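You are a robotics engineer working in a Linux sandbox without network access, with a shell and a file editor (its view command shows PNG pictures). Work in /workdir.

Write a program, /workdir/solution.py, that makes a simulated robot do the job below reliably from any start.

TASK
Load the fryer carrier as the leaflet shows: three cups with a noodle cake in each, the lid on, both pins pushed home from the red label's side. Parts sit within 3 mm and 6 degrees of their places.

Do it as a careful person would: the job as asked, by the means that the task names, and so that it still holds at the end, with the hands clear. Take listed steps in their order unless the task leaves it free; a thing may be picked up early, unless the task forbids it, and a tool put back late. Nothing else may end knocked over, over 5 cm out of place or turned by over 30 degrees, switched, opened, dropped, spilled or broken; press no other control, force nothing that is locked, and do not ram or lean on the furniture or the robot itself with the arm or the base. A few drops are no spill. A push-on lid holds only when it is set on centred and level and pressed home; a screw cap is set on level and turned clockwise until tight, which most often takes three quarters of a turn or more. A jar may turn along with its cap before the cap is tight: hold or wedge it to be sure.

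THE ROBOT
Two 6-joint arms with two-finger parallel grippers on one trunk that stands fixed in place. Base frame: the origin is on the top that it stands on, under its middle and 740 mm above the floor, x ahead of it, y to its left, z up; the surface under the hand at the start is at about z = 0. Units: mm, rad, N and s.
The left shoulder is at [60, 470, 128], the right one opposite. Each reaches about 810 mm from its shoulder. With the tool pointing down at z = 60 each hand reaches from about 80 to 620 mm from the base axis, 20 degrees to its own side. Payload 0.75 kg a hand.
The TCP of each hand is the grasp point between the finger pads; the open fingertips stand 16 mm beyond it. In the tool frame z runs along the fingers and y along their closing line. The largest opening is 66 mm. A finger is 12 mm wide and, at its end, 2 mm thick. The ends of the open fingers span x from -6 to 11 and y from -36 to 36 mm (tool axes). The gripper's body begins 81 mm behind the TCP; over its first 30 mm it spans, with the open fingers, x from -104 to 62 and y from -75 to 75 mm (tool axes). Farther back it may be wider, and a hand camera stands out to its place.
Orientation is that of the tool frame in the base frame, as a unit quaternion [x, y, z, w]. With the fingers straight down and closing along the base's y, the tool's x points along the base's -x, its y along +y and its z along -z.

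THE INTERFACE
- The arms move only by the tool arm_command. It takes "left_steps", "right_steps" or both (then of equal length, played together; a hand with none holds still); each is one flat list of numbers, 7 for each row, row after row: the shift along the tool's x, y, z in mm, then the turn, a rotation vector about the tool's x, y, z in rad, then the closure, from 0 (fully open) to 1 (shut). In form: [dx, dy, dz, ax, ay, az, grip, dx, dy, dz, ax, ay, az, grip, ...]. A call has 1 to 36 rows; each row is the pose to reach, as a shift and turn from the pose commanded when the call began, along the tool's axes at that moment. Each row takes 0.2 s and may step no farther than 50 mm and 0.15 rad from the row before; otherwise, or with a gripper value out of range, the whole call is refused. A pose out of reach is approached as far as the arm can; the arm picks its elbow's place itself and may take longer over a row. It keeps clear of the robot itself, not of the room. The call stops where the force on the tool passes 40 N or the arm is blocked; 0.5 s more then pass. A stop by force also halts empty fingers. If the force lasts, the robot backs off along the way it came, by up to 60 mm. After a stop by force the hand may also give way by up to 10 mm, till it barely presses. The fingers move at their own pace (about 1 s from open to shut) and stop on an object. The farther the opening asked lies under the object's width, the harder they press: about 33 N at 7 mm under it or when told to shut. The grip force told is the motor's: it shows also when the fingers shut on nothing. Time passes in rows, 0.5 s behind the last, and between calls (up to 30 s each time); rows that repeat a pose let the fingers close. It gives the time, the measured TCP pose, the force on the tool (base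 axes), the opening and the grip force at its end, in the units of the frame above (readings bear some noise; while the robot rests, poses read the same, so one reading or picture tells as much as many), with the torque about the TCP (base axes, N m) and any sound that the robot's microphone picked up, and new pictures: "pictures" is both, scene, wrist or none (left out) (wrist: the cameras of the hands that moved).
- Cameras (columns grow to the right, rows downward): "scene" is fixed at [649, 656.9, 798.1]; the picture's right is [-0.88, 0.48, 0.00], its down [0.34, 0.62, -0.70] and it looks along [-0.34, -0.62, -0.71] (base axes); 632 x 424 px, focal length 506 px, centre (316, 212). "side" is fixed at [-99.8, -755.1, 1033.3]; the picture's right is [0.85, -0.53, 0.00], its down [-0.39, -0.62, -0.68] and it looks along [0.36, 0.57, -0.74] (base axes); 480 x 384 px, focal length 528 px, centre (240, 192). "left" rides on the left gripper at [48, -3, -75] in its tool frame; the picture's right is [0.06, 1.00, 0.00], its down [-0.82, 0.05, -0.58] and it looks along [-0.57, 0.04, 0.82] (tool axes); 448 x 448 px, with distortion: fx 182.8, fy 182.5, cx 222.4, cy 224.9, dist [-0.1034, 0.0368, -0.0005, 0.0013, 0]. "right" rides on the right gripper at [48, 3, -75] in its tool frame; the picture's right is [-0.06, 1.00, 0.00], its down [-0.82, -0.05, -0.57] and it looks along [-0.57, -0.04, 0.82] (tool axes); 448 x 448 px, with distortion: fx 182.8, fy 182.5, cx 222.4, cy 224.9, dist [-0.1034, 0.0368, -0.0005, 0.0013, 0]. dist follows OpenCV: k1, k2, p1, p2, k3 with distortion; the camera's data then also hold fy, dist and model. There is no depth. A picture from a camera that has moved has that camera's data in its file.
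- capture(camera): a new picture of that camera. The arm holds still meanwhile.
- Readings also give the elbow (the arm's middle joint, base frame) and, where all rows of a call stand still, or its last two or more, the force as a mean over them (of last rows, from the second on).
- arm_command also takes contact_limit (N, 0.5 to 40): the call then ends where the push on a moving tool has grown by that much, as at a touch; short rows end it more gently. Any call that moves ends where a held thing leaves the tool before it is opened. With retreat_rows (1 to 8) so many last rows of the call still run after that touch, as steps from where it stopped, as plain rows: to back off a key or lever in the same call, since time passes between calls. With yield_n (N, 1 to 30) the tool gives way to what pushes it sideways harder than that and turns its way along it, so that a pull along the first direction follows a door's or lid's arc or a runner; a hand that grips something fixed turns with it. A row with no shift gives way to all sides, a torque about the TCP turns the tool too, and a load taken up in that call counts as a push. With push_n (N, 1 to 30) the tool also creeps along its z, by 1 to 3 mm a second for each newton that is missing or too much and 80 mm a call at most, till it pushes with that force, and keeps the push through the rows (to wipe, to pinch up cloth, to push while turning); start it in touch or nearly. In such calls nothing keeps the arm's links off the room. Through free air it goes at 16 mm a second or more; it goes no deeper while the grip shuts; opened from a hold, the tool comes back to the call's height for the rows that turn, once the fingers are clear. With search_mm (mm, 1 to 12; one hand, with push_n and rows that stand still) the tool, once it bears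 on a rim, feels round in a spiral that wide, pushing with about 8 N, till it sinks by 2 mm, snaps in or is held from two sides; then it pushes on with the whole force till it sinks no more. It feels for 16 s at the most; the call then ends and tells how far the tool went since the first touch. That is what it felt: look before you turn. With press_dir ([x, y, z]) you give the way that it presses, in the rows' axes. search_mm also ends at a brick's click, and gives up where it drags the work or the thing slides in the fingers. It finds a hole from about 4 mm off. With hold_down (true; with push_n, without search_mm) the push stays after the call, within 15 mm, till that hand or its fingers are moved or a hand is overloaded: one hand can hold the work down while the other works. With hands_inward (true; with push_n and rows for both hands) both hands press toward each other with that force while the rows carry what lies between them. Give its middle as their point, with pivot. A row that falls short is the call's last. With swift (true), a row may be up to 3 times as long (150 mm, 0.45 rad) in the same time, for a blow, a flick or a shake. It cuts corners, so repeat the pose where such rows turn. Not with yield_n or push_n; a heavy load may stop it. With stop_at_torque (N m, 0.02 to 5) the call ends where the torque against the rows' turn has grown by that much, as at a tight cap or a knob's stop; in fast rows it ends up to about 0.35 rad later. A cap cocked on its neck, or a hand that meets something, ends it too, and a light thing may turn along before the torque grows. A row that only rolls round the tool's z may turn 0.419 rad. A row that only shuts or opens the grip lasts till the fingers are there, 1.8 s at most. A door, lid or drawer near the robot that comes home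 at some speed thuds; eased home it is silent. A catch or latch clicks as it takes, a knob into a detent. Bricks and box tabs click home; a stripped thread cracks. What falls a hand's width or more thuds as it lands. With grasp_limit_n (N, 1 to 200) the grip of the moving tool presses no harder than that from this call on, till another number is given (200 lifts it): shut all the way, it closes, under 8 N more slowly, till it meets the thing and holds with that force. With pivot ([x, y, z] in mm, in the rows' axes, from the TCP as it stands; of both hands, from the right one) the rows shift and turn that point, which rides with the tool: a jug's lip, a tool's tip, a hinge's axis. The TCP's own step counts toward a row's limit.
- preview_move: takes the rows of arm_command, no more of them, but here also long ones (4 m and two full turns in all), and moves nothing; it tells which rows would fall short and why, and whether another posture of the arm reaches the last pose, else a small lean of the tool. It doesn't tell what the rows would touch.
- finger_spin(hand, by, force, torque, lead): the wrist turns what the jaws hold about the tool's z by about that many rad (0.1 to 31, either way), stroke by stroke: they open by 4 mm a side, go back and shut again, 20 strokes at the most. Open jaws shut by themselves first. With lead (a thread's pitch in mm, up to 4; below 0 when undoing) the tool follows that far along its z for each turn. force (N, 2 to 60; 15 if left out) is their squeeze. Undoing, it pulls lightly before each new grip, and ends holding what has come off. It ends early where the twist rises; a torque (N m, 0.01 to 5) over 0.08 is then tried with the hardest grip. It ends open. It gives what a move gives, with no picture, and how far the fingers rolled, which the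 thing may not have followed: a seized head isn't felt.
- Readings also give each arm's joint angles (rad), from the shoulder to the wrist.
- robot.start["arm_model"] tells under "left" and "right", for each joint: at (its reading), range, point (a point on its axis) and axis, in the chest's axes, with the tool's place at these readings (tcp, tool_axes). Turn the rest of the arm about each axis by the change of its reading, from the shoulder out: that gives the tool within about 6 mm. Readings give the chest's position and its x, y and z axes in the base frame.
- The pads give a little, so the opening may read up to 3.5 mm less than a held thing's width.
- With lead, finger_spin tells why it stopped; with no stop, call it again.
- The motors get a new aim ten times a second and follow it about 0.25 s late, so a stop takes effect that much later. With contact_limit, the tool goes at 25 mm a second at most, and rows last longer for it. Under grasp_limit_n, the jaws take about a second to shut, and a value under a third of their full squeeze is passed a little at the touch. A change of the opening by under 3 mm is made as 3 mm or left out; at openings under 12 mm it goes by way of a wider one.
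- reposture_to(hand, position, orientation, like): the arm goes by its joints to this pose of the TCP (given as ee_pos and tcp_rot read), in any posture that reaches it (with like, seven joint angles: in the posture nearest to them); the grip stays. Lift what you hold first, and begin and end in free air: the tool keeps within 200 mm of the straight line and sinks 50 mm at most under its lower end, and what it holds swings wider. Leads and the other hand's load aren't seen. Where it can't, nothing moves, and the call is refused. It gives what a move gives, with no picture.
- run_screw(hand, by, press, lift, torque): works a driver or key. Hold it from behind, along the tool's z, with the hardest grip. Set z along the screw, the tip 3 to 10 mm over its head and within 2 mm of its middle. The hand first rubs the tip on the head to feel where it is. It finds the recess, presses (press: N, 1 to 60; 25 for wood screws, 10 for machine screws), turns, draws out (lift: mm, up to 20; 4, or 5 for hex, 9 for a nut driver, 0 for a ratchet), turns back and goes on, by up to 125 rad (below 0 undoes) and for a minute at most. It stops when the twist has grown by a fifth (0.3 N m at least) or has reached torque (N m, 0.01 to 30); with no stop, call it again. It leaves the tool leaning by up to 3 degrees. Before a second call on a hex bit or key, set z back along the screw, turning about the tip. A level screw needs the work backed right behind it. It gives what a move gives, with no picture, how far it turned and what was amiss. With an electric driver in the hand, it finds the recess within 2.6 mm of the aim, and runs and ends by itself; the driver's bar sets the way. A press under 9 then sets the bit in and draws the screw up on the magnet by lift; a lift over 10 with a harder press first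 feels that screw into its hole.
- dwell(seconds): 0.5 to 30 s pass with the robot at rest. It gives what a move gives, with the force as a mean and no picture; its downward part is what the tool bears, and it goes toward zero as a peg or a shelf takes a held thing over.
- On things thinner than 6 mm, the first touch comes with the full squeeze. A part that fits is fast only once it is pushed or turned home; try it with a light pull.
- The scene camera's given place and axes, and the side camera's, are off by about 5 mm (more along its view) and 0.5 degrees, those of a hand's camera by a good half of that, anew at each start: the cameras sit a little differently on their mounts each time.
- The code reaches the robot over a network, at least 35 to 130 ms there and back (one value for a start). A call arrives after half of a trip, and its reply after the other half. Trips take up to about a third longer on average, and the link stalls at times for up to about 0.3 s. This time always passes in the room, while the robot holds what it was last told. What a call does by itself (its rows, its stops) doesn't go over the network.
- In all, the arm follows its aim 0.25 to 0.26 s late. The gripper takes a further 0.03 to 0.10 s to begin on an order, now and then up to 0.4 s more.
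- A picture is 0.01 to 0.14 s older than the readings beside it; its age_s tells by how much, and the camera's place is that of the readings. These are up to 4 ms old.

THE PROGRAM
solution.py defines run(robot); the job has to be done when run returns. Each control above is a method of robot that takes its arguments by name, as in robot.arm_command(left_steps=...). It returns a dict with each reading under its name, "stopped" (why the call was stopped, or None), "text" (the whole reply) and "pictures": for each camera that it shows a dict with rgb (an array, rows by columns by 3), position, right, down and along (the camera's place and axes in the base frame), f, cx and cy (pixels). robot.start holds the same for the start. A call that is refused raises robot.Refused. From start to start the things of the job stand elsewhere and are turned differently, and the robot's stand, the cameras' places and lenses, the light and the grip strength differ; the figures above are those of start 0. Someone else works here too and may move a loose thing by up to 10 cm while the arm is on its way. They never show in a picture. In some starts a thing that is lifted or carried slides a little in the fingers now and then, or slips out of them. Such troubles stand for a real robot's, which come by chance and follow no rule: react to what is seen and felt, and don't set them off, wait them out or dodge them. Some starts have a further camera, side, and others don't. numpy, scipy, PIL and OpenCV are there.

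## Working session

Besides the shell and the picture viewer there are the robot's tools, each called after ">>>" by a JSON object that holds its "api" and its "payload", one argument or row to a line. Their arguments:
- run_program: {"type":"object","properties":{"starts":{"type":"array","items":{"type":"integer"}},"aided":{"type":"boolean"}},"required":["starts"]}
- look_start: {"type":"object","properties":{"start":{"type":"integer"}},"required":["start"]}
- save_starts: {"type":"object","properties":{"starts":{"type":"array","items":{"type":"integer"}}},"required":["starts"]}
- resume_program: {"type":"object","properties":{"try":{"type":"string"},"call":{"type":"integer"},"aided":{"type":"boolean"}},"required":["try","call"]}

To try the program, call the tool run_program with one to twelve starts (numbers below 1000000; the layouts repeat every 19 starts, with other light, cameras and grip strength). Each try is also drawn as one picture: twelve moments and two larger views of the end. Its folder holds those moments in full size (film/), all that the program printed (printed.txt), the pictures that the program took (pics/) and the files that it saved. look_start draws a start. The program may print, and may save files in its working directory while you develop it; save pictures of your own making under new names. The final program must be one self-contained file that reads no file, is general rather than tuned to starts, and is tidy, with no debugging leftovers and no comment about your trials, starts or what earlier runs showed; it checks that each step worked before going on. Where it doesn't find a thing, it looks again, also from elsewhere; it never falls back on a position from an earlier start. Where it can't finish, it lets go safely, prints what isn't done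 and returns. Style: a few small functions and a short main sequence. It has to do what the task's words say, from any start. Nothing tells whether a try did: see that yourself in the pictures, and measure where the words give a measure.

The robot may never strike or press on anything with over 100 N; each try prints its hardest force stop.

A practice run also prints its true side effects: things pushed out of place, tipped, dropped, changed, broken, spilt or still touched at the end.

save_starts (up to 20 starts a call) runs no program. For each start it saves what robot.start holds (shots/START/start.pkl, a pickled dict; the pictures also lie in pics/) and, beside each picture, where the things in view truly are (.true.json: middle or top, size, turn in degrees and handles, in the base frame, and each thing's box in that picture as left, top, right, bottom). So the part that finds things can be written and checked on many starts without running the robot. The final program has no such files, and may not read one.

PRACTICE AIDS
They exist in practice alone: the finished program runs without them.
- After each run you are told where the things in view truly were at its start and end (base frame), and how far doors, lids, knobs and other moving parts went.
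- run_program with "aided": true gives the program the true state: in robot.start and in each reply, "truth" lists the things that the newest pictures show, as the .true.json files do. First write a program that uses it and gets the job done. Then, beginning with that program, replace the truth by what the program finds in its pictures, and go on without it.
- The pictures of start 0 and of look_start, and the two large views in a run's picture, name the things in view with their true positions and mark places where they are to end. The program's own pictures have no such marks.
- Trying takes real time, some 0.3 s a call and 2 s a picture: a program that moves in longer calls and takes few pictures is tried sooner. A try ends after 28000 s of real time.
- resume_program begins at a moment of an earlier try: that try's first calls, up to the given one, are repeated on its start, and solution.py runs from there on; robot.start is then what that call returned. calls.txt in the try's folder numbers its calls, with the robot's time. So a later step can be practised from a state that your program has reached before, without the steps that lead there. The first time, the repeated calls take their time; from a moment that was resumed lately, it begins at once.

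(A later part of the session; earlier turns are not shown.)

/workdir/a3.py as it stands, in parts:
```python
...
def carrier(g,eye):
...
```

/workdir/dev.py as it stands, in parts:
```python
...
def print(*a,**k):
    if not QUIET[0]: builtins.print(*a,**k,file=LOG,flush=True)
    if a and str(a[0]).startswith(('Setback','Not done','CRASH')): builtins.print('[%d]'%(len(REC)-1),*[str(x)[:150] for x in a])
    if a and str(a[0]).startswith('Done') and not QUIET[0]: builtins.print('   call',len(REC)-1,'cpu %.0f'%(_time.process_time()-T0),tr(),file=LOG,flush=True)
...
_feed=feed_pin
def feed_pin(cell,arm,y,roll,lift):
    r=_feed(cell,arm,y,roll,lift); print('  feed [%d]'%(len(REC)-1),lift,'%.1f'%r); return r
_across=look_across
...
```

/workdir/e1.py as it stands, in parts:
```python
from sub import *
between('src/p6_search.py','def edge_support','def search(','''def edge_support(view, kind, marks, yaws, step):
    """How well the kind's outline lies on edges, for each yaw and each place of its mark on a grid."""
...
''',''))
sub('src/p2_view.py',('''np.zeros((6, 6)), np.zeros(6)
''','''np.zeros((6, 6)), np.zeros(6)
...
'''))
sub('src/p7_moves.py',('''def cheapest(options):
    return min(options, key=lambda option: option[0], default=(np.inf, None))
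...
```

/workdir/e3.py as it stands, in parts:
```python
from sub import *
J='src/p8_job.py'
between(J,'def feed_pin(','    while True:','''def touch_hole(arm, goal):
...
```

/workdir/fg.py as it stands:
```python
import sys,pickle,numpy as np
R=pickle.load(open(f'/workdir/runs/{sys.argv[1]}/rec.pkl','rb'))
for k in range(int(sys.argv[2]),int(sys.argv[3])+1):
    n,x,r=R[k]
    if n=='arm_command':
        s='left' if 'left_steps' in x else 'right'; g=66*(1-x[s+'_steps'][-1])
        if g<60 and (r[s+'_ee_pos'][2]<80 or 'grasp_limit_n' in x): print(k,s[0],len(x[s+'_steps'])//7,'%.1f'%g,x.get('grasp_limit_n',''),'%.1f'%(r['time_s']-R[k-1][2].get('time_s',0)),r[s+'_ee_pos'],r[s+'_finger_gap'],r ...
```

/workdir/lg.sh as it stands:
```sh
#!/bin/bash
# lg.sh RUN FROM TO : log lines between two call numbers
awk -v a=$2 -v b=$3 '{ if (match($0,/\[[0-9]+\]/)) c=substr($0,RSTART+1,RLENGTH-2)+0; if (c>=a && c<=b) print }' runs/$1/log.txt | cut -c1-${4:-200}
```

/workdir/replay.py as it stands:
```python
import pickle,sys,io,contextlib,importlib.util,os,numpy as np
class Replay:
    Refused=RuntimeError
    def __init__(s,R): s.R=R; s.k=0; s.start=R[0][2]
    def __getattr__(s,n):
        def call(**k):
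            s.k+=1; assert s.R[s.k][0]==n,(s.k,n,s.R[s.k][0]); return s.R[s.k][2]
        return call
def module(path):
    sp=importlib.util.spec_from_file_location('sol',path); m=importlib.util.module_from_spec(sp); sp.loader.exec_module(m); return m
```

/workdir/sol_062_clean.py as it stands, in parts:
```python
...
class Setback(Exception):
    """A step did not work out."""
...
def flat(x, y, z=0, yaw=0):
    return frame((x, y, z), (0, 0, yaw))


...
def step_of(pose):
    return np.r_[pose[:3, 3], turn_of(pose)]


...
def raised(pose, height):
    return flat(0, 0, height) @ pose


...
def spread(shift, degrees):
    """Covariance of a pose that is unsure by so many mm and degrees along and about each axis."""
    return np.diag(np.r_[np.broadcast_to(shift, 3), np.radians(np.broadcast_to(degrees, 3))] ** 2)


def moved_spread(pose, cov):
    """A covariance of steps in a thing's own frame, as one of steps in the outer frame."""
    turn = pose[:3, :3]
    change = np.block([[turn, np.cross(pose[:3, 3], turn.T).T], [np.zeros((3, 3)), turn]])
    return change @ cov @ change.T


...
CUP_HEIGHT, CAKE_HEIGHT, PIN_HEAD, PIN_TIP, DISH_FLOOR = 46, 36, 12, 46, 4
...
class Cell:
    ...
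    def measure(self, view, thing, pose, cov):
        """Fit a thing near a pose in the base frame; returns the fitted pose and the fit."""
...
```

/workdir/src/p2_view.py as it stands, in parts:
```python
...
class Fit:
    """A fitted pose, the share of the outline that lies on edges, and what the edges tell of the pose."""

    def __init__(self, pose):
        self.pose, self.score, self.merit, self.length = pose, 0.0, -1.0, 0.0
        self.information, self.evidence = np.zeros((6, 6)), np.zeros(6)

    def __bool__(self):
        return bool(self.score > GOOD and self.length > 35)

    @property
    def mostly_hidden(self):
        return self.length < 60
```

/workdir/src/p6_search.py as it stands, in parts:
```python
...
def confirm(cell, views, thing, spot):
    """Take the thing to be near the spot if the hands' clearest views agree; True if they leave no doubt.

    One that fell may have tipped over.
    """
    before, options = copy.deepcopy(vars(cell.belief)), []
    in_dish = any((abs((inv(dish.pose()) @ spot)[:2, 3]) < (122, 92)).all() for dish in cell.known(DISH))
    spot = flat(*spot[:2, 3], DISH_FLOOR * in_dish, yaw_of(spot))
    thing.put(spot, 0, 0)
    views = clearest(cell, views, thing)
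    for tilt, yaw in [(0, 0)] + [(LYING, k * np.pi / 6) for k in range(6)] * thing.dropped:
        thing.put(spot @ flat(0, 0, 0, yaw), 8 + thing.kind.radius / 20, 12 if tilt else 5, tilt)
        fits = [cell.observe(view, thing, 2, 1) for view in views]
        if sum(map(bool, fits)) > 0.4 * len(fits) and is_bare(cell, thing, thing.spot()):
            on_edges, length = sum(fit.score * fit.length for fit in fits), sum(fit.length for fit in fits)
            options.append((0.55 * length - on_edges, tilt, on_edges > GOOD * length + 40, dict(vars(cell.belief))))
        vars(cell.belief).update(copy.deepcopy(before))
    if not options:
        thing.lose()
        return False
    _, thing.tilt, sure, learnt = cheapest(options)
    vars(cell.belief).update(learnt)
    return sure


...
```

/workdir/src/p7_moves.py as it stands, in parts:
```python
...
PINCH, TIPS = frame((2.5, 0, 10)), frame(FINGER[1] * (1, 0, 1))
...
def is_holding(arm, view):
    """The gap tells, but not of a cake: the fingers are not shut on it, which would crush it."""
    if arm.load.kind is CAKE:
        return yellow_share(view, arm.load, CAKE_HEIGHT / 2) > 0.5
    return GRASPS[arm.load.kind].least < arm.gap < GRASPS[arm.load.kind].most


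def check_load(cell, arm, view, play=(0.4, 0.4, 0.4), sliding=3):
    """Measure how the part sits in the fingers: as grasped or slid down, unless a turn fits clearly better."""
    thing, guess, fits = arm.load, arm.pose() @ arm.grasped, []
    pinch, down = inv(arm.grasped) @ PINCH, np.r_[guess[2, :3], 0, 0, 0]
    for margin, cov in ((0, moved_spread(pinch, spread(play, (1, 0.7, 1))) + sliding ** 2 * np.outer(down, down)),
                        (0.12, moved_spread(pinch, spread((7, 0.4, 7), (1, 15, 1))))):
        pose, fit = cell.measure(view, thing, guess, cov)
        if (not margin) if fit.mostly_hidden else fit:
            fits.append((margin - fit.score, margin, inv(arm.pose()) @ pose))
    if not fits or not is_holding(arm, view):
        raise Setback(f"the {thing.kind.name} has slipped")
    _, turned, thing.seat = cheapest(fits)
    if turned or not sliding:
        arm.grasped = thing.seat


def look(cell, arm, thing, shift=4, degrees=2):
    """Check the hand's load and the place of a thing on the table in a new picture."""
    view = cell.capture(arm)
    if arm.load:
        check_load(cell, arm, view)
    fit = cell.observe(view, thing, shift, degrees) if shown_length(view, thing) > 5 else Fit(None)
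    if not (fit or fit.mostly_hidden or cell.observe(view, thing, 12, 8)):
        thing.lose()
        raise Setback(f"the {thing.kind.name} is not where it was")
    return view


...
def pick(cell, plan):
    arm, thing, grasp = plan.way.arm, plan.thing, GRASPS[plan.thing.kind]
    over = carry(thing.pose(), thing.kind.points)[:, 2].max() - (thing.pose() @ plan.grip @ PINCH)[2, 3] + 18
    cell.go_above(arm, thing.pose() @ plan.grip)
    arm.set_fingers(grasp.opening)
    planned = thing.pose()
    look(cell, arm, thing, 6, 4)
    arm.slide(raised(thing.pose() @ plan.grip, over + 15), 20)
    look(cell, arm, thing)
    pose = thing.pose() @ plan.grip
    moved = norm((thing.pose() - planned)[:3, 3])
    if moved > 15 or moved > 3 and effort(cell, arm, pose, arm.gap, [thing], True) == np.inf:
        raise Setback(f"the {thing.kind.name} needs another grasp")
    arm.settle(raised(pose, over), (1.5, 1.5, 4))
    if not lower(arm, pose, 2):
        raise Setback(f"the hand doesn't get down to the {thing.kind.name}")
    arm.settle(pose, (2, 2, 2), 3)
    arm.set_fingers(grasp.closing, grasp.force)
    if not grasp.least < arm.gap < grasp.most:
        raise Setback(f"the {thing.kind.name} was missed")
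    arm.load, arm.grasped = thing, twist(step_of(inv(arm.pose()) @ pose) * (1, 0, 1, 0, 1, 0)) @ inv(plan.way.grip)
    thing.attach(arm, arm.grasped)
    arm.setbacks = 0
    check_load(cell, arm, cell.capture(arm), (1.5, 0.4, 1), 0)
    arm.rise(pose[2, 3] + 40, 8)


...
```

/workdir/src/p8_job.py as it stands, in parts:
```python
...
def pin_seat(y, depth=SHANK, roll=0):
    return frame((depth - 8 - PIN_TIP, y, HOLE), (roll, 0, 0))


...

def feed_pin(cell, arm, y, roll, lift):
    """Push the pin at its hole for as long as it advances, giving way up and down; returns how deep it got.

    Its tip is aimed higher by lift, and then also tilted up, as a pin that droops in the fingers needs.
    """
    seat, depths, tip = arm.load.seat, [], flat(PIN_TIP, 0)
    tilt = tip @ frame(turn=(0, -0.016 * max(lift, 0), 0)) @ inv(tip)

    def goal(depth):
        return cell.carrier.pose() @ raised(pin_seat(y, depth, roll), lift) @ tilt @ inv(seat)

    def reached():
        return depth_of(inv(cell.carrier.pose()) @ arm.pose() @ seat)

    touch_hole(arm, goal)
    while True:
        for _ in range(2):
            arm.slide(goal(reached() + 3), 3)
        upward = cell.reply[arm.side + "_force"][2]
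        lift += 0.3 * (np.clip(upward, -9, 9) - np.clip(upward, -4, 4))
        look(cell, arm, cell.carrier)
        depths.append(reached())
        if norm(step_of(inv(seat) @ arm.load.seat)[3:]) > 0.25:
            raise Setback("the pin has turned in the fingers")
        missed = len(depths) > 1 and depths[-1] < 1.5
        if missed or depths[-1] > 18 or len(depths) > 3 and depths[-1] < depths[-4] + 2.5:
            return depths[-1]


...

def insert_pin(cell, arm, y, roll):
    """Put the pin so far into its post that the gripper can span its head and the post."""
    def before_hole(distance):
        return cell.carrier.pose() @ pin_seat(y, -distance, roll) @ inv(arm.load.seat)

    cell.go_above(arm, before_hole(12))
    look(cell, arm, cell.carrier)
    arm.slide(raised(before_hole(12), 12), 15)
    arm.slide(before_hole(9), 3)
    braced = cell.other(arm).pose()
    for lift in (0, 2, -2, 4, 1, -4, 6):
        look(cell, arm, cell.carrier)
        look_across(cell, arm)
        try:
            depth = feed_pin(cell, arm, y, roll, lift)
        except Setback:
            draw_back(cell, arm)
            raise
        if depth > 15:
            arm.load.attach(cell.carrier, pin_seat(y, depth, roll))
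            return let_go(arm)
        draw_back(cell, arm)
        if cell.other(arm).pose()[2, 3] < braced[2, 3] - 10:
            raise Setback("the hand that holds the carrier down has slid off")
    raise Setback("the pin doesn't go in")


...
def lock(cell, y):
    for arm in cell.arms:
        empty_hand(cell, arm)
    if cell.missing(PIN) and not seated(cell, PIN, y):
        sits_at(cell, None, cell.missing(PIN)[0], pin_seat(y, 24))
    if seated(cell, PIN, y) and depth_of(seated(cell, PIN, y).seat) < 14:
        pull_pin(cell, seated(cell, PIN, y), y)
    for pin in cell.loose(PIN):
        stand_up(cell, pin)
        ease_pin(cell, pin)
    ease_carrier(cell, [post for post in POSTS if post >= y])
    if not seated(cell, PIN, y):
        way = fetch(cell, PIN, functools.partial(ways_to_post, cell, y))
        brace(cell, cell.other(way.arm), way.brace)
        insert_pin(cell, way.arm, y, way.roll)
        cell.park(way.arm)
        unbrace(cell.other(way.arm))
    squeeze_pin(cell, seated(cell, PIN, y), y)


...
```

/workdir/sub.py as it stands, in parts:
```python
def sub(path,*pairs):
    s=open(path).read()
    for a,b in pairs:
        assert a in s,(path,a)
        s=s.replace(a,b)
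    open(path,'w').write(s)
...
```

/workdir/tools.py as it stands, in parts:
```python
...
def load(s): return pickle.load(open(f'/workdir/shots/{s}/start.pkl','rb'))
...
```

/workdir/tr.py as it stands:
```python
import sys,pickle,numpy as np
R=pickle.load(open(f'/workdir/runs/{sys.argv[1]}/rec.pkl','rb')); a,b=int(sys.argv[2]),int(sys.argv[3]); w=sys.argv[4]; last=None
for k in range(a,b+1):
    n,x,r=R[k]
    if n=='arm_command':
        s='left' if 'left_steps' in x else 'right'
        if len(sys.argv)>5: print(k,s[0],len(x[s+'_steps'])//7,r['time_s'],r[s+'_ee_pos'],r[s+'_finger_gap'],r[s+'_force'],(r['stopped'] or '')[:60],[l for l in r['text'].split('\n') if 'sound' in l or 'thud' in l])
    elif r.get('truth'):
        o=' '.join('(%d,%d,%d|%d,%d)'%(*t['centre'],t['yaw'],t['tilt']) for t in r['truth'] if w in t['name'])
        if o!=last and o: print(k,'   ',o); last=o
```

View /workdir/v/r.png

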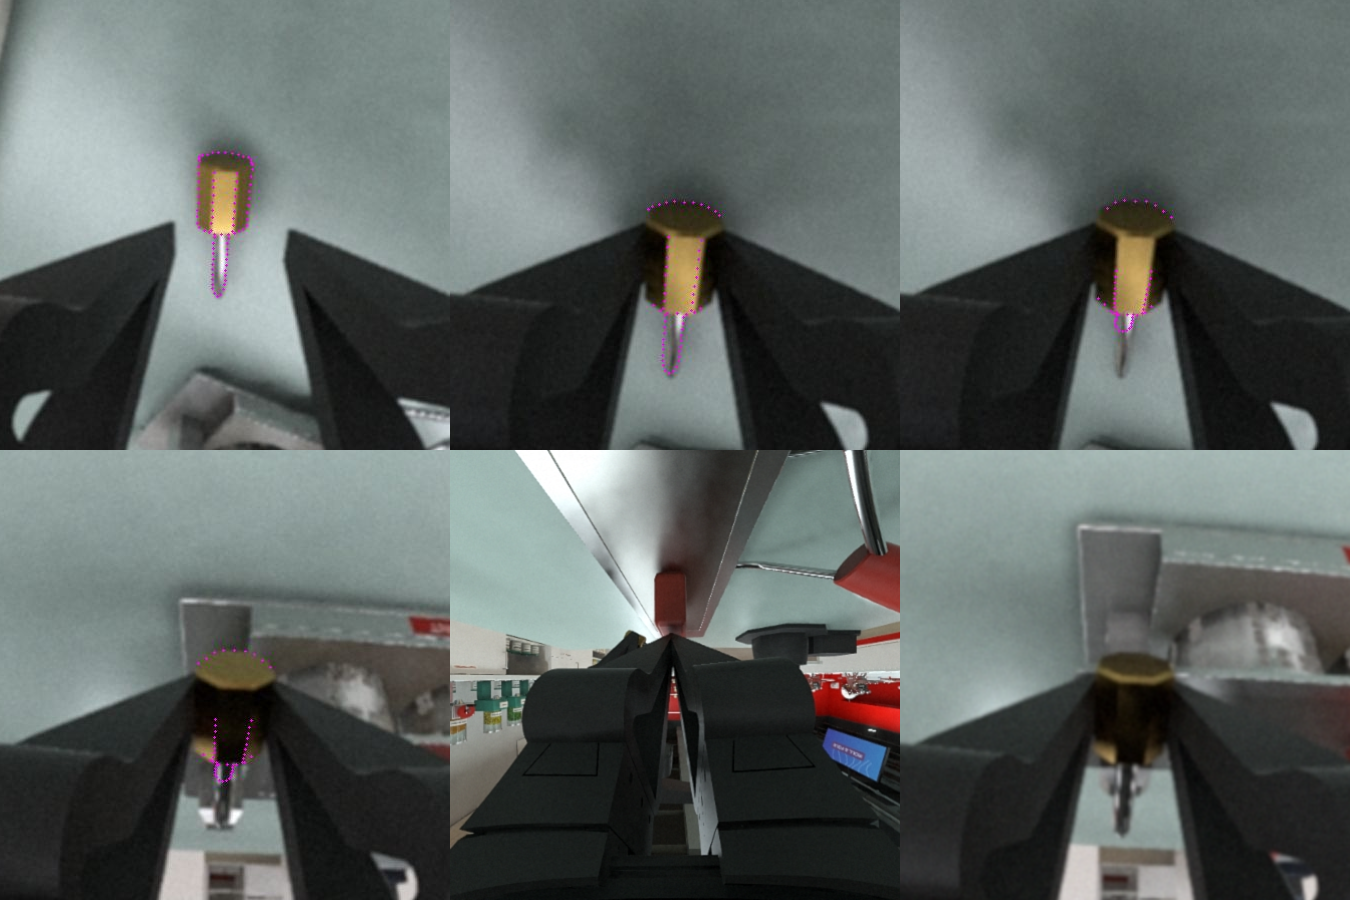

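```bash
cd /workdir && cat > tn.py <<'EOF'
import glob,re,numpy as np,sys,pickle
rows=[]
num=r'-?\d+\.?\d*'
for d in sorted(sum([glob.glob('runs/'+p) for p in sys.argv[1:]],[])):
    try: L=open(d+'/log.txt').read().split('\n')
    except: continue
    for i,l in enumerate(L):
        m=re.match(r'  load \[(\d+)\] (\w+) (ref|TURNED|) (.*)',l)
        if not m: continue
        F=[re.match(r'  fit (\d+) \[%s\] meas %s (\S+) len (\d+) moved (.*) at'%(m[1],m[2]),x) for x in L[max(i-4,0):i]]; F=[f for f in F if f]
        if len(F)!=2: continue
        e=np.array(re.findall(num,m[4]),float)
        nxt=next((x[:60] for x in L[i+1:] if x.startswith(('Done','Setback','PICK'))),'')
        rows.append((d[5:],int(m[1]),m[2],m[3],int(F[0][1]),float(F[0][2]),int(F[0][3]),float(F[1][2]),int(F[1][3]),e,nxt))
pickle.dump(rows,open('tn.pkl','wb'))
for k in ('cup','cake','lid','pin'):
    K=[r for r in rows if r[2]==k]; print(k,len(K),'refs',sum(r[3]=='ref' for r in K),'score pct',np.percentile([r[5] for r in K],[0,0.5,2,10,50]),'gain pct',np.percentile([r[7]-r[5] for r in K],[50,90,98,99.5]).round(2))
for r in rows:
    if r[3]=='TURNED' or r[7]-r[5]>0.10 or r[5]<=0.5: print(*r[:9],r[9][[0,2,4]],r[10][:40])
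EOF
python3 tn.py '04[5-9]*' '05*' '06[0-4]*' '082*'
```

```text
cup 1104 refs 285 score pct [0.42    0.62515 0.64    0.68    0.72   ] gain pct [0.   0.   0.01 0.04]
cake 1032 refs 381 score pct [0.57    0.59155 0.63    0.74    0.76   ] gain pct [0.01 0.02 0.03 0.03]
lid 335 refs 84 score pct [0.49   0.5801 0.62   0.69   0.73  ] gain pct [0.   0.01 0.09 0.15]
pin 1667 refs 235 score pct [0.5  0.56 0.6  0.64 0.71] gain pct [0.01 0.04 0.06 0.09]
048_start149 422 pin ref 206 0.5 315 0.55 293 [ -1.8   2.5 -10.2] PICK [434] pin right cost 14.6 [226.6 -3
052_start147 651 pin TURNED 328 0.62 188 0.75 303 [  3.6  -2.8 -20.3] Setback: the pin has turned in the finge
058_start152 281 lid TURNED 169 0.49 947 0.72 927 [-1.  -5.1  7. ] Done: lid
058_start155 268 lid ref 161 0.6 911 0.75 918 [-2.3  2.   0.3] Done: lid
058_start157 126 cup ref 130 0.42 714 0.62 700 [-10.7   7.6   3.2] PICK [148] cup left cost 2.1 [113.8  86.
058_start157 131 cup TURNED 132 0.57 688 0.7 736 [-3.  -0.3 25.3] PICK [148] cup left cost 2.1 [113.8  86.
059_start162 344 lid TURNED 250 0.56 950 0.72 927 [ 0.5 -0.1  7.7] Done: lid
061_start177 383 pin  264 0.69 95 0.79 76 [0.9 0.9 0.1] Done: pin 1
061_start177 412 pin TURNED 270 0.64 99 0.77 77 [ 3.1 -1.9  8.4] Done: pin 1
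061_start178 695 pin TURNED 764 0.59 189 0.71 137 [ 2.8 -6.5 25.4] Setback: the pin has turned in the finge
063_start214 96 cup TURNED 82 0.59 665 0.73 688 [  4.2  -5.3 -12.9] Done: cup 1
064_start219 322 lid TURNED 210 0.59 971 0.73 957 [1.  4.6 5.4] Done: lid
064_start230 441 pin ref 197 0.56 219 0.72 149 [ 2.8 -7.2 25.4] Setback: the pin is not home
082_start236 462 pin TURNED 263 0.58 225 0.72 190 [-0.1  3.5 12.7] Done: pin 2
082_start238 322 lid  171 0.62 966 0.73 949 [ 0.6 -1.3  2.6] Done: lid
```

```bash
cd /workdir && for x in "048_start149 415 434" "052_start147 640 655" "061_start177 383 430" "061_start178 680 700" "082_start236 440 480"; do echo == $x; python3 tr.py $x pin | cut -c1-80; ./lg.sh $x | grep "load \|across\|feed \|PICK" | cut -c1-110; done; python3 - <<'EOF'
import cv2,numpy as np
C=[('048_start149',206),('052_start147',328),('061_start177',270),('061_start178',764),('082_start236',263)]
cv2.imwrite('v/r.png',np.hstack([np.vstack([cv2.imread('runs/%s/ov/%03d.jpg'%(d,k+j))[220:600,300:600] for j in (0,1)]) for d,k in C]))
EOF
sed -n 60,221p src/p1_shapes.py
```

```text
== 048_start149 415 434
415     (84,308,9|-50,0) (170,-92,9|-60,135)
422     (84,308,9|-49,0) (170,-92,9|-60,135)
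427     (237,-27,43|-91,11) (170,-92,9|-60,135)
  load [422] pin ref [-1.8 -0.1  2.5] [  0.  -10.2  -0.9]
  load [427] pin  [ 1.3  0.  -2.6] [-0.6  0.2  0.2]
PICK [434] pin right cost 14.6 [226.6 -30.   18.4] pitch 0.45 [1.  0.7 1.3 0.4 1.4 0.9]
== 052_start147 640 655
645     (334,184,73|-103,14) (312,-40,67|-103,1)
648     (344,184,76|-103,18) (312,-40,67|-103,1)
651     (349,181,76|-103,24) (312,-40,67|-103,1)
654     (314,190,77|-103,25) (312,-40,67|-103,1)
  load [645] pin  [0.6 0.1 0.8] [-0.1  0.  -1. ]
  load [648] pin  [0.5 0.1 1.3] [-0.5 -0.2 -1.2]
  load [651] pin TURNED [ 3.6 -0.1 -2.8] [ -0.  -20.3   0.3]
== 061_start177 383 430
383     (215,120,9|-72,0) (506,4,151|-1,8)
386     (215,120,9|-72,0) (508,9,65|-1,7)
412     (215,120,9|-72,0) (511,18,63|-1,7)
421     (215,120,9|-72,0) (509,17,64|-1,7)
  load [383] pin  [ 0.9 -0.   0.9] [0.2 0.1 0.1]
  load [386] pin  [ 0.9 -0.   0.7] [ 0.2 -0.3  0.5]
  across [387] z,slope 68.7 0.5 -> 68.7 0.5 [(65.0, 7)]
  load [412] pin TURNED [ 3.1  0.1 -1.9] [0.1 8.4 0.1]
  load [415] pin  [-0.   0.1 -0. ] [-0.  -0.  -0.1]
  feed [415] 0 -0.3
  load [421] pin  [ 0. -0. -0.] [ 0.1 -0.1  0.2]
  across [422] z,slope 65.2 -8.5 -> 65.2 -8.5 [(64.0, 7)]
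== 061_start178 680 700
686     (236,240,9|-14,0) (286,-22,69|-90,1)
689     (236,240,9|-14,0) (288,-22,68|-91,2)
692     (236,240,9|-14,0) (288,-22,68|-92,2)
695     (236,240,9|-14,0) (296,-22,67|-92,2)
700     (236,240,9|-14,0) (273,-20,67|-89,3)
  load [686] pin  [-0.   0.2 -0. ] [ 0.4  0.  -0.7]
  load [689] pin  [-0.2  0.1  0.2] [ 0.4 -0.1 -0.5]
  load [692] pin  [-0.1  0.1  0.3] [ 0.5 -0.   0.9]
  load [695] pin TURNED [ 2.8  0.1 -6.5] [-0.1 25.4  0.7]
== 082_start236 440 480
441     (336,-97,67|-93,1) (171,-1,9|-91,0)
449     (336,-97,67|-93,1) (171,-1,9|-90,0)
454     (336,-97,67|-93,1) (323,468,212|-91,10)
462     (336,-97,67|-93,1) (304,132,147|-94,9)
465     (336,-97,67|-93,1) (307,129,67|-93,4)
472     (336,-97,67|-93,1) (319,129,66|-94,4)
475     (336,-97,67|-93,1) (322,129,67|-93,2)
478     (336,-97,67|-93,1) (329,128,67|-94,2)
  load [449] pin ref [0.1 0.1 0.6] [-0.2  0.  -0.5]
  load [462] pin TURNED [-0.1  0.   3.5] [ 0.4 12.7  0.7]
  load [465] pin  [-0.  -0.  -0.2] [-0.1  0.1 -0.3]
  across [466] z,slope 67.1 0.1 -> 67.1 0.1 [(67.0, 4)]
  load [472] pin  [ 0.  -0.  -0.1] [ 0.1  0.1 -0.1]
  load [475] pin  [ 0.1 -0.   0.2] [-0.1  0.1 -0.4]
  load [478] pin  [ 0.1 -0.   0.2] [-0.   0.2 -0.2]

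def hidden(points, eye, blocks, margin):
    """Which points have one of the blocks, grown by margin, between them and the eye."""
    blocks = np.array(blocks, float)[:, :, None]
    sight = eye - points + 1e-9
    a, b = (blocks[:, 0] - margin - points) / sight, (blocks[:, 1] + margin - points) / sight
    enter, leave = np.minimum(a, b).max(2), np.maximum(a, b).min(2)
    return ((leave > np.maximum(enter, 0)) & (enter < 1)).any(0)


def distance_to(points, blocks, axes=3):
    """How far each point lies from the nearest block; with two axes, as seen from above."""
    points, blocks = points[:, :axes], np.array(blocks, float)[:, :, None, :axes]
    beyond = np.maximum(blocks[:, 0] - points, points - blocks[:, 1])
    return (norm(np.maximum(beyond, 0), axis=2) + np.minimum(beyond.max(2), 0)).min(0)


def corners_of(blocks, spacing=35):
    grids = [itertools.product(*[np.linspace(a, b, int((b - a) / spacing) + 2) for a, b in zip(*one)])
             for one in blocks]
    return np.array([point for grid in grids for point in grid])


def unhidden(outline, eye, blocks):
    return outline[~hidden(outline[:, :3], eye, blocks, -0.15)]


CARRIER_BODY = [block(0, 0, 42, 130, FLOOR - 3, FLOOR), block(0, 0, 42, 104.2, FLOOR, DECK),
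                *[block(0, y, 8, 8, FLOOR, POST_TOP - 4.2) for y in POSTS],
                *[block(0, y, 5.1, 5.1, FLOOR, POST_TOP) for y in POSTS]]
CARRIER_HANDLE = [block(80, 0, 38, 42, 10, 35), block(133, 0, 22, 12, 27, 67), block(170, 0, 20, 12, 48, 86)]
KNOB = [block(0, 0, 7.7, 28.7, 4, 31)]
HAND_BODY = corners_of([((-104, -75, -111), (62, 75, -81)), ((30, -22, -95), (70, 22, -65))], 22)
HAND = [block(0, 0, 12, 25, -20, 16), block(0, 0, 28, 45, -81, -20), block(0, 0, 65, 75, -220, -81)]


def carrier_outline(eye):
    """x runs from the label's side to the handle, y along the wells."""
    plate = rectangle(0, 0, FLOOR, 42, 130)
    parts = [plate[abs(plate[:, 1]) > 104], rectangle(0, 0, DECK, 42, 104.2),
             rod((116.4, 0, 38), (183.3, 0, 75.7), 12.1, eye)]
    parts += [circle(np.array((0, y, DECK)), 28.6) for y in WELLS]
    for y in POSTS:
        side = np.sign(y)
        parts += [rectangle(0, y, POST_TOP, 5.1, 5.1, 2), rectangle(0, y, POST_TOP - 4.2, 8, 8, 2),
                  flanks((42, 40 * side, 13), (73.5, 40 * side, 13), 2, eye),
                  flanks((73.5, 40 * side, 13), (116.4, 12 * side, 38), 2, eye)]
        for x in (-8, 8):
            parts.append(circle(np.array((x, y, HOLE)), 3.3, (1, 0, 0), 14))
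            parts += [path([(x, y + d, FLOOR), (x, y + d, POST_TOP - 4.2)]) for d in (-8, 8)]
    return unhidden(np.vstack(parts), eye, CARRIER_BODY)


def facing(ring, eye):
    return (ring[:, :2] * (eye[:2] - ring[:, :2])).sum(1) > 0


def cup_outline(eye):
    rim, foot = circle(np.array((0, 0, CUP_HEIGHT)), 28.1), circle(np.array((0, 0, 1.5)), 27.3)
    parts = [rim[facing(rim, eye) | (eye[2] > CUP_HEIGHT)], foot[facing(foot, eye) | (eye[2] < 0)]]
    if eye[2] > CUP_HEIGHT + 5:
        floor = circle(np.array((0, 0, 3.5)), 24.8)
        through_top = floor[:, :2] + (eye[:2] - floor[:, :2]) * (CUP_HEIGHT - 3.5) / (eye[2] - 3.5)
        parts += [circle(np.array((0, 0, CUP_HEIGHT)), 25.8), floor[norm(through_top, axis=1) < 24.5]]
    if norm(eye[:2]) > 35:
        parts.append(flanks((0, 0, 3), (0, 0, 42), 28.1, eye))
    return np.vstack(parts)


def cake_outline(eye):
    """Only what bounds the cake against its ground: it has no sharp edges of its own."""
    top, foot = circle(np.array((0, 0, 32)), 23), circle(np.array((0, 0, 2.5)), 21)
    near = facing(top, eye)
    sides = [flanks((0, 0, 2.5), (0, 0, 32), 21, eye, 23)] if near.any() else []
    return np.vstack([top[near != (eye[2] > 32)], foot[near != (eye[2] < 2.5)], *sides])


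def lid_outline(eye):
    """y runs along the lid."""
    parts = [rectangle(0, 0, 4, 31.9, 129), rectangle(0, 0, 4, 24.6, 93.8), rectangle(0, 0, 31, 7.7, 28.7, 2),
             rectangle(0, 0, 5.5, 7.7, 28.7, 2), *[rectangle(0, y, 4, 9, 9, 2) for y in POSTS]]
    parts += [path([(x, y, 5.5), (x, y, 31)]) for x in (-7.7, 7.7) for y in (-28.7, 28.7)]
    return unhidden(np.vstack(parts), eye, KNOB)


def pin_outline(eye):
    """x runs from the middle of the eight-sided head to the tip."""
    angle = np.pi / 8 + np.arange(9) * np.pi / 4
    corner = 9.6 * np.c_[0 * angle, np.cos(angle), np.sin(angle)]
    shown = ((eye - corner[:8]) * (corner[:8] + corner[1:])).sum(1) > 0
    half = np.array((PIN_HEAD - 0.3, 0, 0))
    shank = np.vstack([flanks(half, (PIN_TIP - 5, 0, 0), 2.7, eye),
                       flanks((PIN_TIP - 5, 0, 0), (PIN_TIP, 0, 0), 2.7, eye, 0.8),
                       path([(PIN_TIP, -0.8, 0), (PIN_TIP, 0.8, 0)])])
    parts = [unhidden(shank, eye, [block(0, 0, PIN_HEAD, 8, -8, 8)])]
    for k in range(8):
        if shown[k] or shown[k - 1]:
            parts.append(path([corner[k] - half, corner[k] + half], 2.5))
        parts += [path(corner[k:k + 2] + s * half, 2.5) for s in (-1, 1) if shown[k] != (s * eye[0] > PIN_HEAD)]
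    return np.vstack(parts)


def dish_outline(eye):
    return rectangle(0, 0, 16, 124, 94, 6)


def leaflet_outline(eye):
    return path([(-96, -210, 0), (-96, 210, 0), (39, 210, 265), (39, -210, 265), (-96, -210, 0)], 8)


def finger_outline(gap):
    ridge, tip, heel, root = FINGER
    one = path([0.6 * ridge + 0.4 * tip, tip, heel, 0.15 * heel + 0.85 * root], 1.5) + (0, gap / 2, 0, 0, 0, 0)
    return np.vstack([one, one * (1, -1, 1, 1, -1, 1)])


@functools.cache
def hand_points(gap):
    """Points on the outside of the gripper, in its tool frame."""
    ridge, tip, heel, root = FINGER
    rims = path([(27, 30, -50), ridge, (11, 2.5, 16), (-6, 2.5, 16), (-12, 20, -23), (-27, 30, -54)], 8)
    one = np.vstack([rims, path([(25, 7, -45), tip, heel, root], 8)])[:, :3] + (0, gap / 2, 0)
    return np.vstack([one, one * (1, -1, 1), HAND_BODY])


class Kind:
    """A sort of thing. It looks the same at so many turns round its upright; mark is a point of its colour."""

    def __init__(self, name, outline, blocks, turns, mark=(0, 0, 0), colour=None, rest=0.0):
        self.name, self.outline, self.blocks, self.turns = name, outline, blocks, turns
        self.mark, self.colour, self.rest = np.array(mark, float), colour, rest
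        self.layer = "yellow" if outline is cake_outline else "plain"
        self.points = corners_of(blocks)
        self.radius = norm(self.points, axis=1).max()

    def resting(self, tilt=0.0):
        """Its pose on the table; a round thing may be tilted onto its side or its top, a pin onto its head."""
        if not tilt:
            return flat(0, 0, self.rest)
        if self is PIN:
            return frame((0, 0, PIN_HEAD), (0, -tilt, 0))
        half, radius = self.points[:, 2].max() / 2, norm(self.points[:, :2], axis=1).max()
        return frame((0, 0, radius if tilt == LYING else half), (0, tilt, 0)) @ flat(0, 0, -half)

    def yaws(self, tilt, spacing):
        """Turns round the upright in which it looks different."""
        turns = 1 if tilt == LYING else self.turns
        return np.arange(0, 2 * np.pi / turns, spacing) if turns < ROUND else [0]


ROUND, LYING = 24, np.pi / 2
CARRIER = Kind("carrier", carrier_outline, CARRIER_BODY + CARRIER_HANDLE, 1, (150, 0, 57), "red")
CUP = Kind("cup", cup_outline, drum(28, 0, CUP_HEIGHT), ROUND, (0, 0, 23))
CAKE = Kind("cake", cake_outline, drum(22.5, 0, CAKE_HEIGHT), ROUND, (0, 0, 18), "yellow")
LID = Kind("lid", lid_outline, KNOB + [block(0, 0, 32, 129, 0, 4)], 2, (0, 0, 22), "red")
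PIN = Kind("pin", pin_outline, [block(0, 0, PIN_HEAD, 9, -9, 9), block(29, 0, 17, 2.7, -2.7, 2.7)], 1,
           colour="yellow", rest=9)
DISH = Kind("dish", dish_outline, [block(0, 0, 125, 95, 0, 3), *[block(x, 0, 3, 95, 0, 16) for x in (-122, 122)],
                                   *[block(0, y, 125, 3, 0, 16) for y in (-92, 92)]], 2)
LEAFLET = Kind("leaflet", leaflet_outline,
               [block(z / 3.9, 0, 96 - z / 3.9, 210, z, z + 27) for z in range(0, 260, 27)], 1)
```

View /workdir/v/r.png

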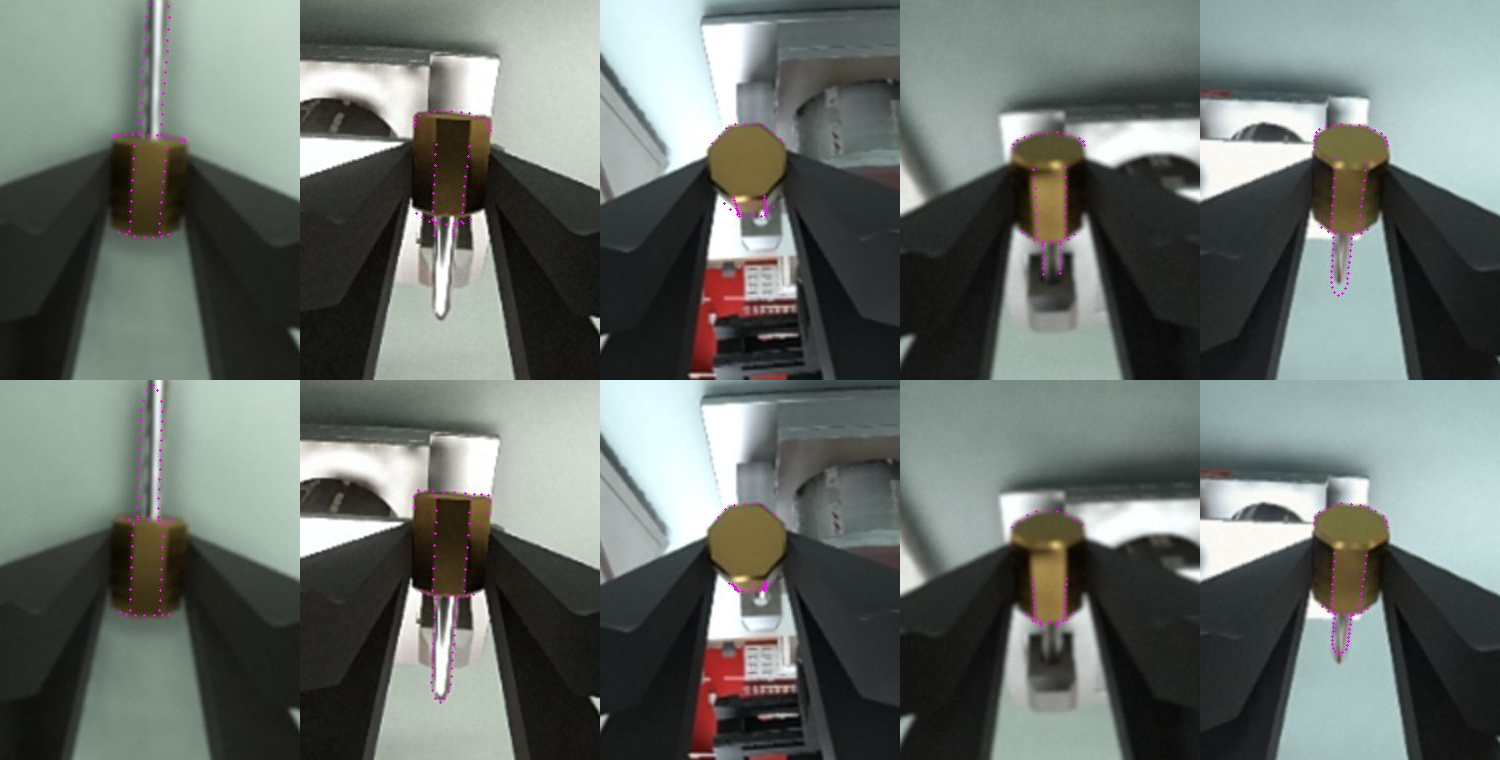

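```bash
cd /workdir && cp -r src src_bak7 && python3 - <<'EOF'
from sub import sub
s=open('src/p7_moves.py').read()
a=s.index('def check_load'); b=s.index('def look(')
s=s[:a]+'''def check_load(cell, arm, view, play=(0.4, 0.4, 0.4), sliding=3, turning=15):
    """Measure how the part sits in the fingers: as grasped or slid down, unless a turn fits clearly better."""
    thing, guess = arm.load, arm.pose() @ arm.grasped
    pinch, down = inv(arm.grasped) @ PINCH, np.r_[guess[2, :3], 0, 0, 0]
    slid = moved_spread(pinch, spread(play, (1, 0.7, 1))) + sliding ** 2 * np.outer(down, down)
    pose, fit = cell.measure(view, thing, guess, slid)
    other_pose, other = cell.measure(view, thing, guess, moved_spread(pinch, spread((7, 0.4, 7), (1, turning, 1))))
    kept = fit or fit.mostly_hidden
    better = other.score > fit.score + 0.12 and other.on_edges > 0.92 * fit.on_edges
    turned = other and not other.mostly_hidden and (better or not kept)
    if not (kept or turned) or not is_holding(arm, view):
        raise Setback(f"the {thing.kind.name} has slipped")
    thing.seat = inv(arm.pose()) @ (other_pose if turned else pose)
    if turned or not sliding:
        arm.grasped = thing.seat


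'''+s[b:]
open('src/p7_moves.py','w').write(s)
sub('src/p7_moves.py',("(1.5, 0.4, 1), 0)","(1.5, 0.4, 1), 0, 3)"))
sub('src/p2_view.py',("""    @property
    def mostly_hidden(self):""","""    @property
    def on_edges(self):
        return self.score * self.length

    @property
    def mostly_hidden(self):"""))
sub('src/p6_search.py',("sum(fit.score * fit.length for fit in fits)","sum(fit.on_edges for fit in fits)"))
sub('src/p8_job.py',("def feed_pin(cell, arm, y, roll, lift):","def feed_pin(cell, way, y, lift):"),
("    seat, depths, tip = arm.load.seat, [], flat(PIN_TIP, 0)\n","    arm, seat, depths, tip = way.arm, way.arm.load.seat, [], flat(PIN_TIP, 0)\n"),
("raised(pin_seat(y, depth, roll), lift) @ tilt","raised(pin_seat(y, depth, way.roll), lift) @ tilt"),
("        if norm(step_of(inv(seat) @ arm.load.seat)[3:]) > 0.25:","        if any(norm(step_of(grip @ arm.load.seat)[3:]) > 0.25 for grip in (inv(seat), way.grip)):"),
("def insert_pin(cell, arm, y, roll):","def insert_pin(cell, way, y):"),
("""    def before_hole(distance):
        return cell.carrier.pose() @ pin_seat(y, -distance, roll) @ inv(arm.load.seat)
""","""    arm = way.arm

    def before_hole(distance):
        return cell.carrier.pose() @ pin_seat(y, -distance, way.roll) @ inv(arm.load.seat)
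"""),
("depth = feed_pin(cell, arm, y, roll, lift)","depth = feed_pin(cell, way, y, lift)"),
("pin_seat(y, depth, roll))\n            return let_go","pin_seat(y, depth, way.roll))\n            return let_go"),
("insert_pin(cell, way.arm, y, way.roll)","insert_pin(cell, way, y)"))
sub('dev.py',("def feed_pin(cell,arm,y,roll,lift):\n    r=_feed(cell,arm,y,roll,lift)","def feed_pin(cell,way,y,lift):\n    r=_feed(cell,way,y,lift)"))
EOF
grep -n "feed_pin\|insert_pin\|check_load" mock.py dev.py; ./build.sh dev.py; (time python3 mock.py 0.03 0 2 6) 2>&1 | tail -30
```

```text
dev.py:52:_feed=feed_pin
dev.py:53:def feed_pin(cell,way,y,lift):
dev.py:59:_chk=check_load
dev.py:60:def check_load(cell,arm,view,*a):
    m.yellow_share=lambda v,c,*a:0 if a and a[1]>20 and rng.random()>5*rate else 1
                                            ~^^^
IndexError: tuple index out of range

rss 106

[105] CRASH IndexError: tuple index out of range
6 calls 105 7s FAIL pick
    check_load(cell, arm, cell.capture(arm), (1.5, 0.4, 1), 0, 3)
    ~~~~~~~~~~^^^^^^^^^^^^^^^^^^^^^^^^^^^^^^^^^^^^^^^^^^^^^^^^^^^
  File "/workdir/solution.py", line 1979, in check_load
    g=arm.grasped; _chk(cell,arm,view,*a); e=step_of(inv(PINCH)@arm.load.seat@inv(g)@PINCH)
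                   ~~~~^^^^^^^^^^^^^^^^^^
  File "/workdir/solution.py", line 1277, in check_load
    if not (kept or turned) or not is_holding(arm, view):
                                   ~~~~~~~~~~^^^^^^^^^^^
  File "/workdir/solution.py", line 1263, in is_holding
    return yellow_share(view, arm.load, CAKE_HEIGHT / 2) > 0.5
           ~~~~~~~~~~~~^^^^^^^^^^^^^^^^^^^^^^^^^^^^^^^^^
  File "/workdir/mock.py", line 36, in <lambda>
    m.yellow_share=lambda v,c,*a:0 if a and a[1]>20 and rng.random()>5*rate else 1
                                            ~^^^
IndexError: tuple index out of range

rss 108


real	0m54.644s
user	0m54.413s
sys	0m0.111s
```

```bash
cd /workdir && sed -i 's/0 if a and a\[1\]>20/0 if a[1:] and a[1]>20/' mock.py && (time python3 mock.py 0.03 0 2 6 16) 2>&1 | cut -c1-120 | tail -30
```

```text
[95] Setback: the left arm stopped (mock)
[332] Setback: the right arm stopped (mock)
0 calls 469 72s DONE 
[104] Setback: the right arm stopped (mock)
[205] Setback: the left arm stopped (mock)
2 calls 461 171s DONE 
[59] Setback: the left arm stopped (mock)
[207] Not done: centring a cake in its cup
[296] Setback: the left arm stopped (mock)
[386] Not done: centring a cake in its cup
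[445] Setback: the left arm stopped (mock)
[562] Setback: the carrier is not where it was
[603] Setback: the right arm stopped (mock)
6 calls 682 124s DONE 
[112] Setback: the right arm stopped (mock)
[175] Setback: the left arm stopped (mock)
[265] Not done: centring a cake in its cup
16 calls 550 108s DONE 

real	7m56.020s
user	7m53.988s
sys	0m0.173s
```

```bash
cd /workdir && grep -H "Setback\|Not done" runs/06[0-4]*/printed.txt runs/082*/printed.txt | sed 's/runs\///; s/\/printed.txt//; s/Setback: //; s/: the held thing left.*/ LEFT/' | cut -c1-100 | grep -v "not where it was\|needs another grasp"; grep -H "not where it was" runs/06[0-4]*/printed.txt runs/082*/printed.txt | grep -c carrier; ls -d runs/06[0-4]* runs/082* | wc -l
```

```text
060_start173:[212] the right arm stopped in row 1 (right hand) LEFT
061_start172:[152] the right arm stopped in row 1 (right hand) LEFT
061_start175:[226] the cake has slipped
061_start177:[226] the right arm stopped in row 4 (right hand) LEFT
061_start178:[131] the left arm stopped in row 4 (left hand) LEFT
061_start178:[159] the left arm stopped in row 7 (left hand) LEFT
061_start178:[200] the right arm stopped in row 28 (right hand): the force on the tool passed its li
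061_start178:[215] the cup is not the right way up
061_start178:[699] the pin has turned in the fingers
062_start204:the right arm stopped in row 1 (right hand) LEFT
062_start204:the left arm stopped in row 1 (left hand) LEFT
062_start205:the carrier is not seen well
062_start206:the left arm stopped in row 7 (left hand) LEFT
062_start207:the left arm stopped in row 1 (left hand) LEFT
062_start208:the right arm stopped in row 1 (right hand) LEFT
063_start209:[261] the right arm stopped in row 5 (right hand) LEFT
063_start210:[222] the cake has slipped
063_start212:[209] the right arm stopped in row 14 (right hand) LEFT
063_start213:[225] the cake has slipped
063_start213:[365] the cake has slipped
063_start214:[89] the cup doesn't go in
063_start225:[170] the cake has slipped
064_start219:[97] the left arm stopped in row 7 (left hand) LEFT
064_start222:[260] the left arm stopped in row 1 (left hand) LEFT
064_start223:[339] the right arm stopped in row 5 (right hand) LEFT
064_start226:[139] the left arm stopped in row 6 (left hand) LEFT
064_start226:[166] the left arm stopped in row 6 (left hand) LEFT
064_start230:[162] the right arm stopped in row 1 (right hand) LEFT
064_start230:[187] the right arm stopped in row 1 (right hand) LEFT
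064_start230:[212] the right arm stopped in row 1 (right hand) LEFT
064_start230:[361] the right arm stopped in row 1 (right hand) LEFT
064_start230:[516] the pin is not home
064_start234:[163] the left arm stopped in row 4 (left hand) LEFT
064_start234:[178] the left arm stopped in row 2 (left hand) LEFT
064_start234:[180] the left arm stopped in row 4 (left hand) LEFT
064_start234:[233] the right arm stopped in row 1 (right hand) LEFT
064_start234:[294] the right arm stopped in row 1 (right hand) LEFT
082_start236:[71] the right arm stopped in row 6 (right hand) LEFT
082_start238:[249] the right arm stopped in row 6 (right hand) LEFT
2
51
```

```bash
cd /workdir && ./lg.sh 064_start234 150 190 130 | grep "PICK\|load\|fingers\|Setback\|Done" | cut -c1-100; python3 fg.py 064_start234 158 182 | cut -c1-120; echo; ./lg.sh 064_start226 125 200 130 | grep "PICK\|load\|fingers\|Setback\|Done" | cut -c1-100; echo; ./lg.sh 063_start214 70 105 130 | grep "PICK\|load\|fingers\|Setback\|Done\|feel\|lower\|ENTRY" | cut -c1-100
```

```text
  load [153] cake ref [-0.4  0.  -0.1] [ 0. -0.  0.]
  load [157] cake  [-0.6  0.  -1.2] [-0.  -0.1  0. ]
  load [159] cake  [-0.6  0.1 -1.2] [-0.1 -0.1  0. ]
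Setback: the left arm stopped in row 4 (left hand): the held thing left the tool; the commanded pose
  load [170] cake  [-2.9  0.  -5.7] [-0.  -0.3  0. ]
  load [172] cake  [-2.9  0.  -5.8] [-0.  -0.3  0. ]
Setback: the left arm stopped in row 2 (left hand): the held thing left the tool; the commanded pose
Setback: the left arm stopped in row 4 (left hand): the held thing left the tool; the commanded pose
  load [188] cake  [-4.7  0.1 -9.2] [-0.  -0.3  0. ]
163 l 4 40.5  1.9 [486.3, 36.4, 72.5] 40.3 2.7 [-4.8, 4.6, -2.0] stopped in row 4 (le
176 l 3 40.5  1.2 [486.5, 33.9, 79.4] 41.2 5.3 [2.3, -3.9, 7.0] 
177 l 2 40.5  0.9 [485.2, 33.7, 74.0] 41.2 5.6 [-0.7, -0.8, 3.1] 
178 l 2 40.5  1.0 [484.5, 35.1, 73.1] 41.2 5.3 [-4.7, 6.7, 0.7] stopped in row 2 (le

Done: cup 2
PICK [127] cup left cost 2.7 [175.3 360.6  43.1] pitch 0.05 [ 0.8 -0.5  2.7 -0.   0.9 -0.1]
  fingers [137] left 0 54.5 19.0
  load [138] cup ref [ 0.7 -0.1 -0.1] [ 0.2  0.3 -0. ]
Setback: the left arm stopped in row 6 (left hand): the held thing left the tool; the commanded pose
PICK [155] cup left cost 2.5 [186.3 368.9  43.1] pitch 0.05 [ 0.7 -0.4  2.6 -0.1  1.   2.8]
  fingers [164] left 0 55.0 18.8
  load [165] cup ref [ 0.2 -0.1  0.7] [ 0.3  0.5 -0. ]
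Setback: the left arm stopped in row 6 (left hand): the held thing left the tool; the commanded pose
PICK [183] cup left cost 2.5 [189.8 362.3  43.1] pitch 0.05 [ 0.7 -0.4  2.6 -0.   0.9 -2.8]
  fingers [193] left 0 55.0 19.8
  load [194] cup ref [ 0.4 -0.2  0.8] [ 0.8  0.2 -0.1]
  load [199] cup  [ 0.2  0.2 -1.1] [-0.7  0.1  0.1]

  fingers [71] right 0 54.8 21.5
  load [72] cup ref [ 0.   0.1 -0.4] [-0.1 -0.5 -0. ]
  load [76] cup  [ 0.2  0.1 -0.9] [-0.1  0.7 -0. ]
  load [78] cup  [ 0.2  0.1 -0.8] [ 0.1  0.5 -0. ]
  ENTRY a cup right 0.05 -0.2 0.1 0.2 0.1 0.0 0.0 -2.0 0.0
  feel [87] True 3 [ 0.5 -0.2  2.9] [ 0.3 -0.2 -0.2] [-0.2, 0.5, 14.9]
  lower [88] True 1 [0.4 0.3 2.5] [ 0.2 -0.1  0. ] [-1.1, -0.6, 13.9]
  load [89] cup  [ 0.1  0.2 -3.5] [ 0.8 -1.1 -0.1]
Setback: the cup doesn't go in
  load [96] cup TURNED [ 4.2  0.1 -5.3] [  0.7 -12.9   0.1]
  load [98] cup  [ 0.1  0.  -0.3] [ 0.  -0.3  0. ]
  ENTRY a cup right 0.19 0.1 -0.3 0.1 0.2 0.0 0.0 -0.8 2.0
  feel [102] True 1 [-0.5  0.3 -0.8] [0.  0.  0.1] [2.6, 4.2, 4.6]
  lower [103] True 1 [-0.2  0.   2.4] [-0.2  0.  -0.1] [3.2, 6.3, 8.4]
  load [104] cup  [ 0.2  0.1 -0.4] [ 0.  -0.3  0. ]
```

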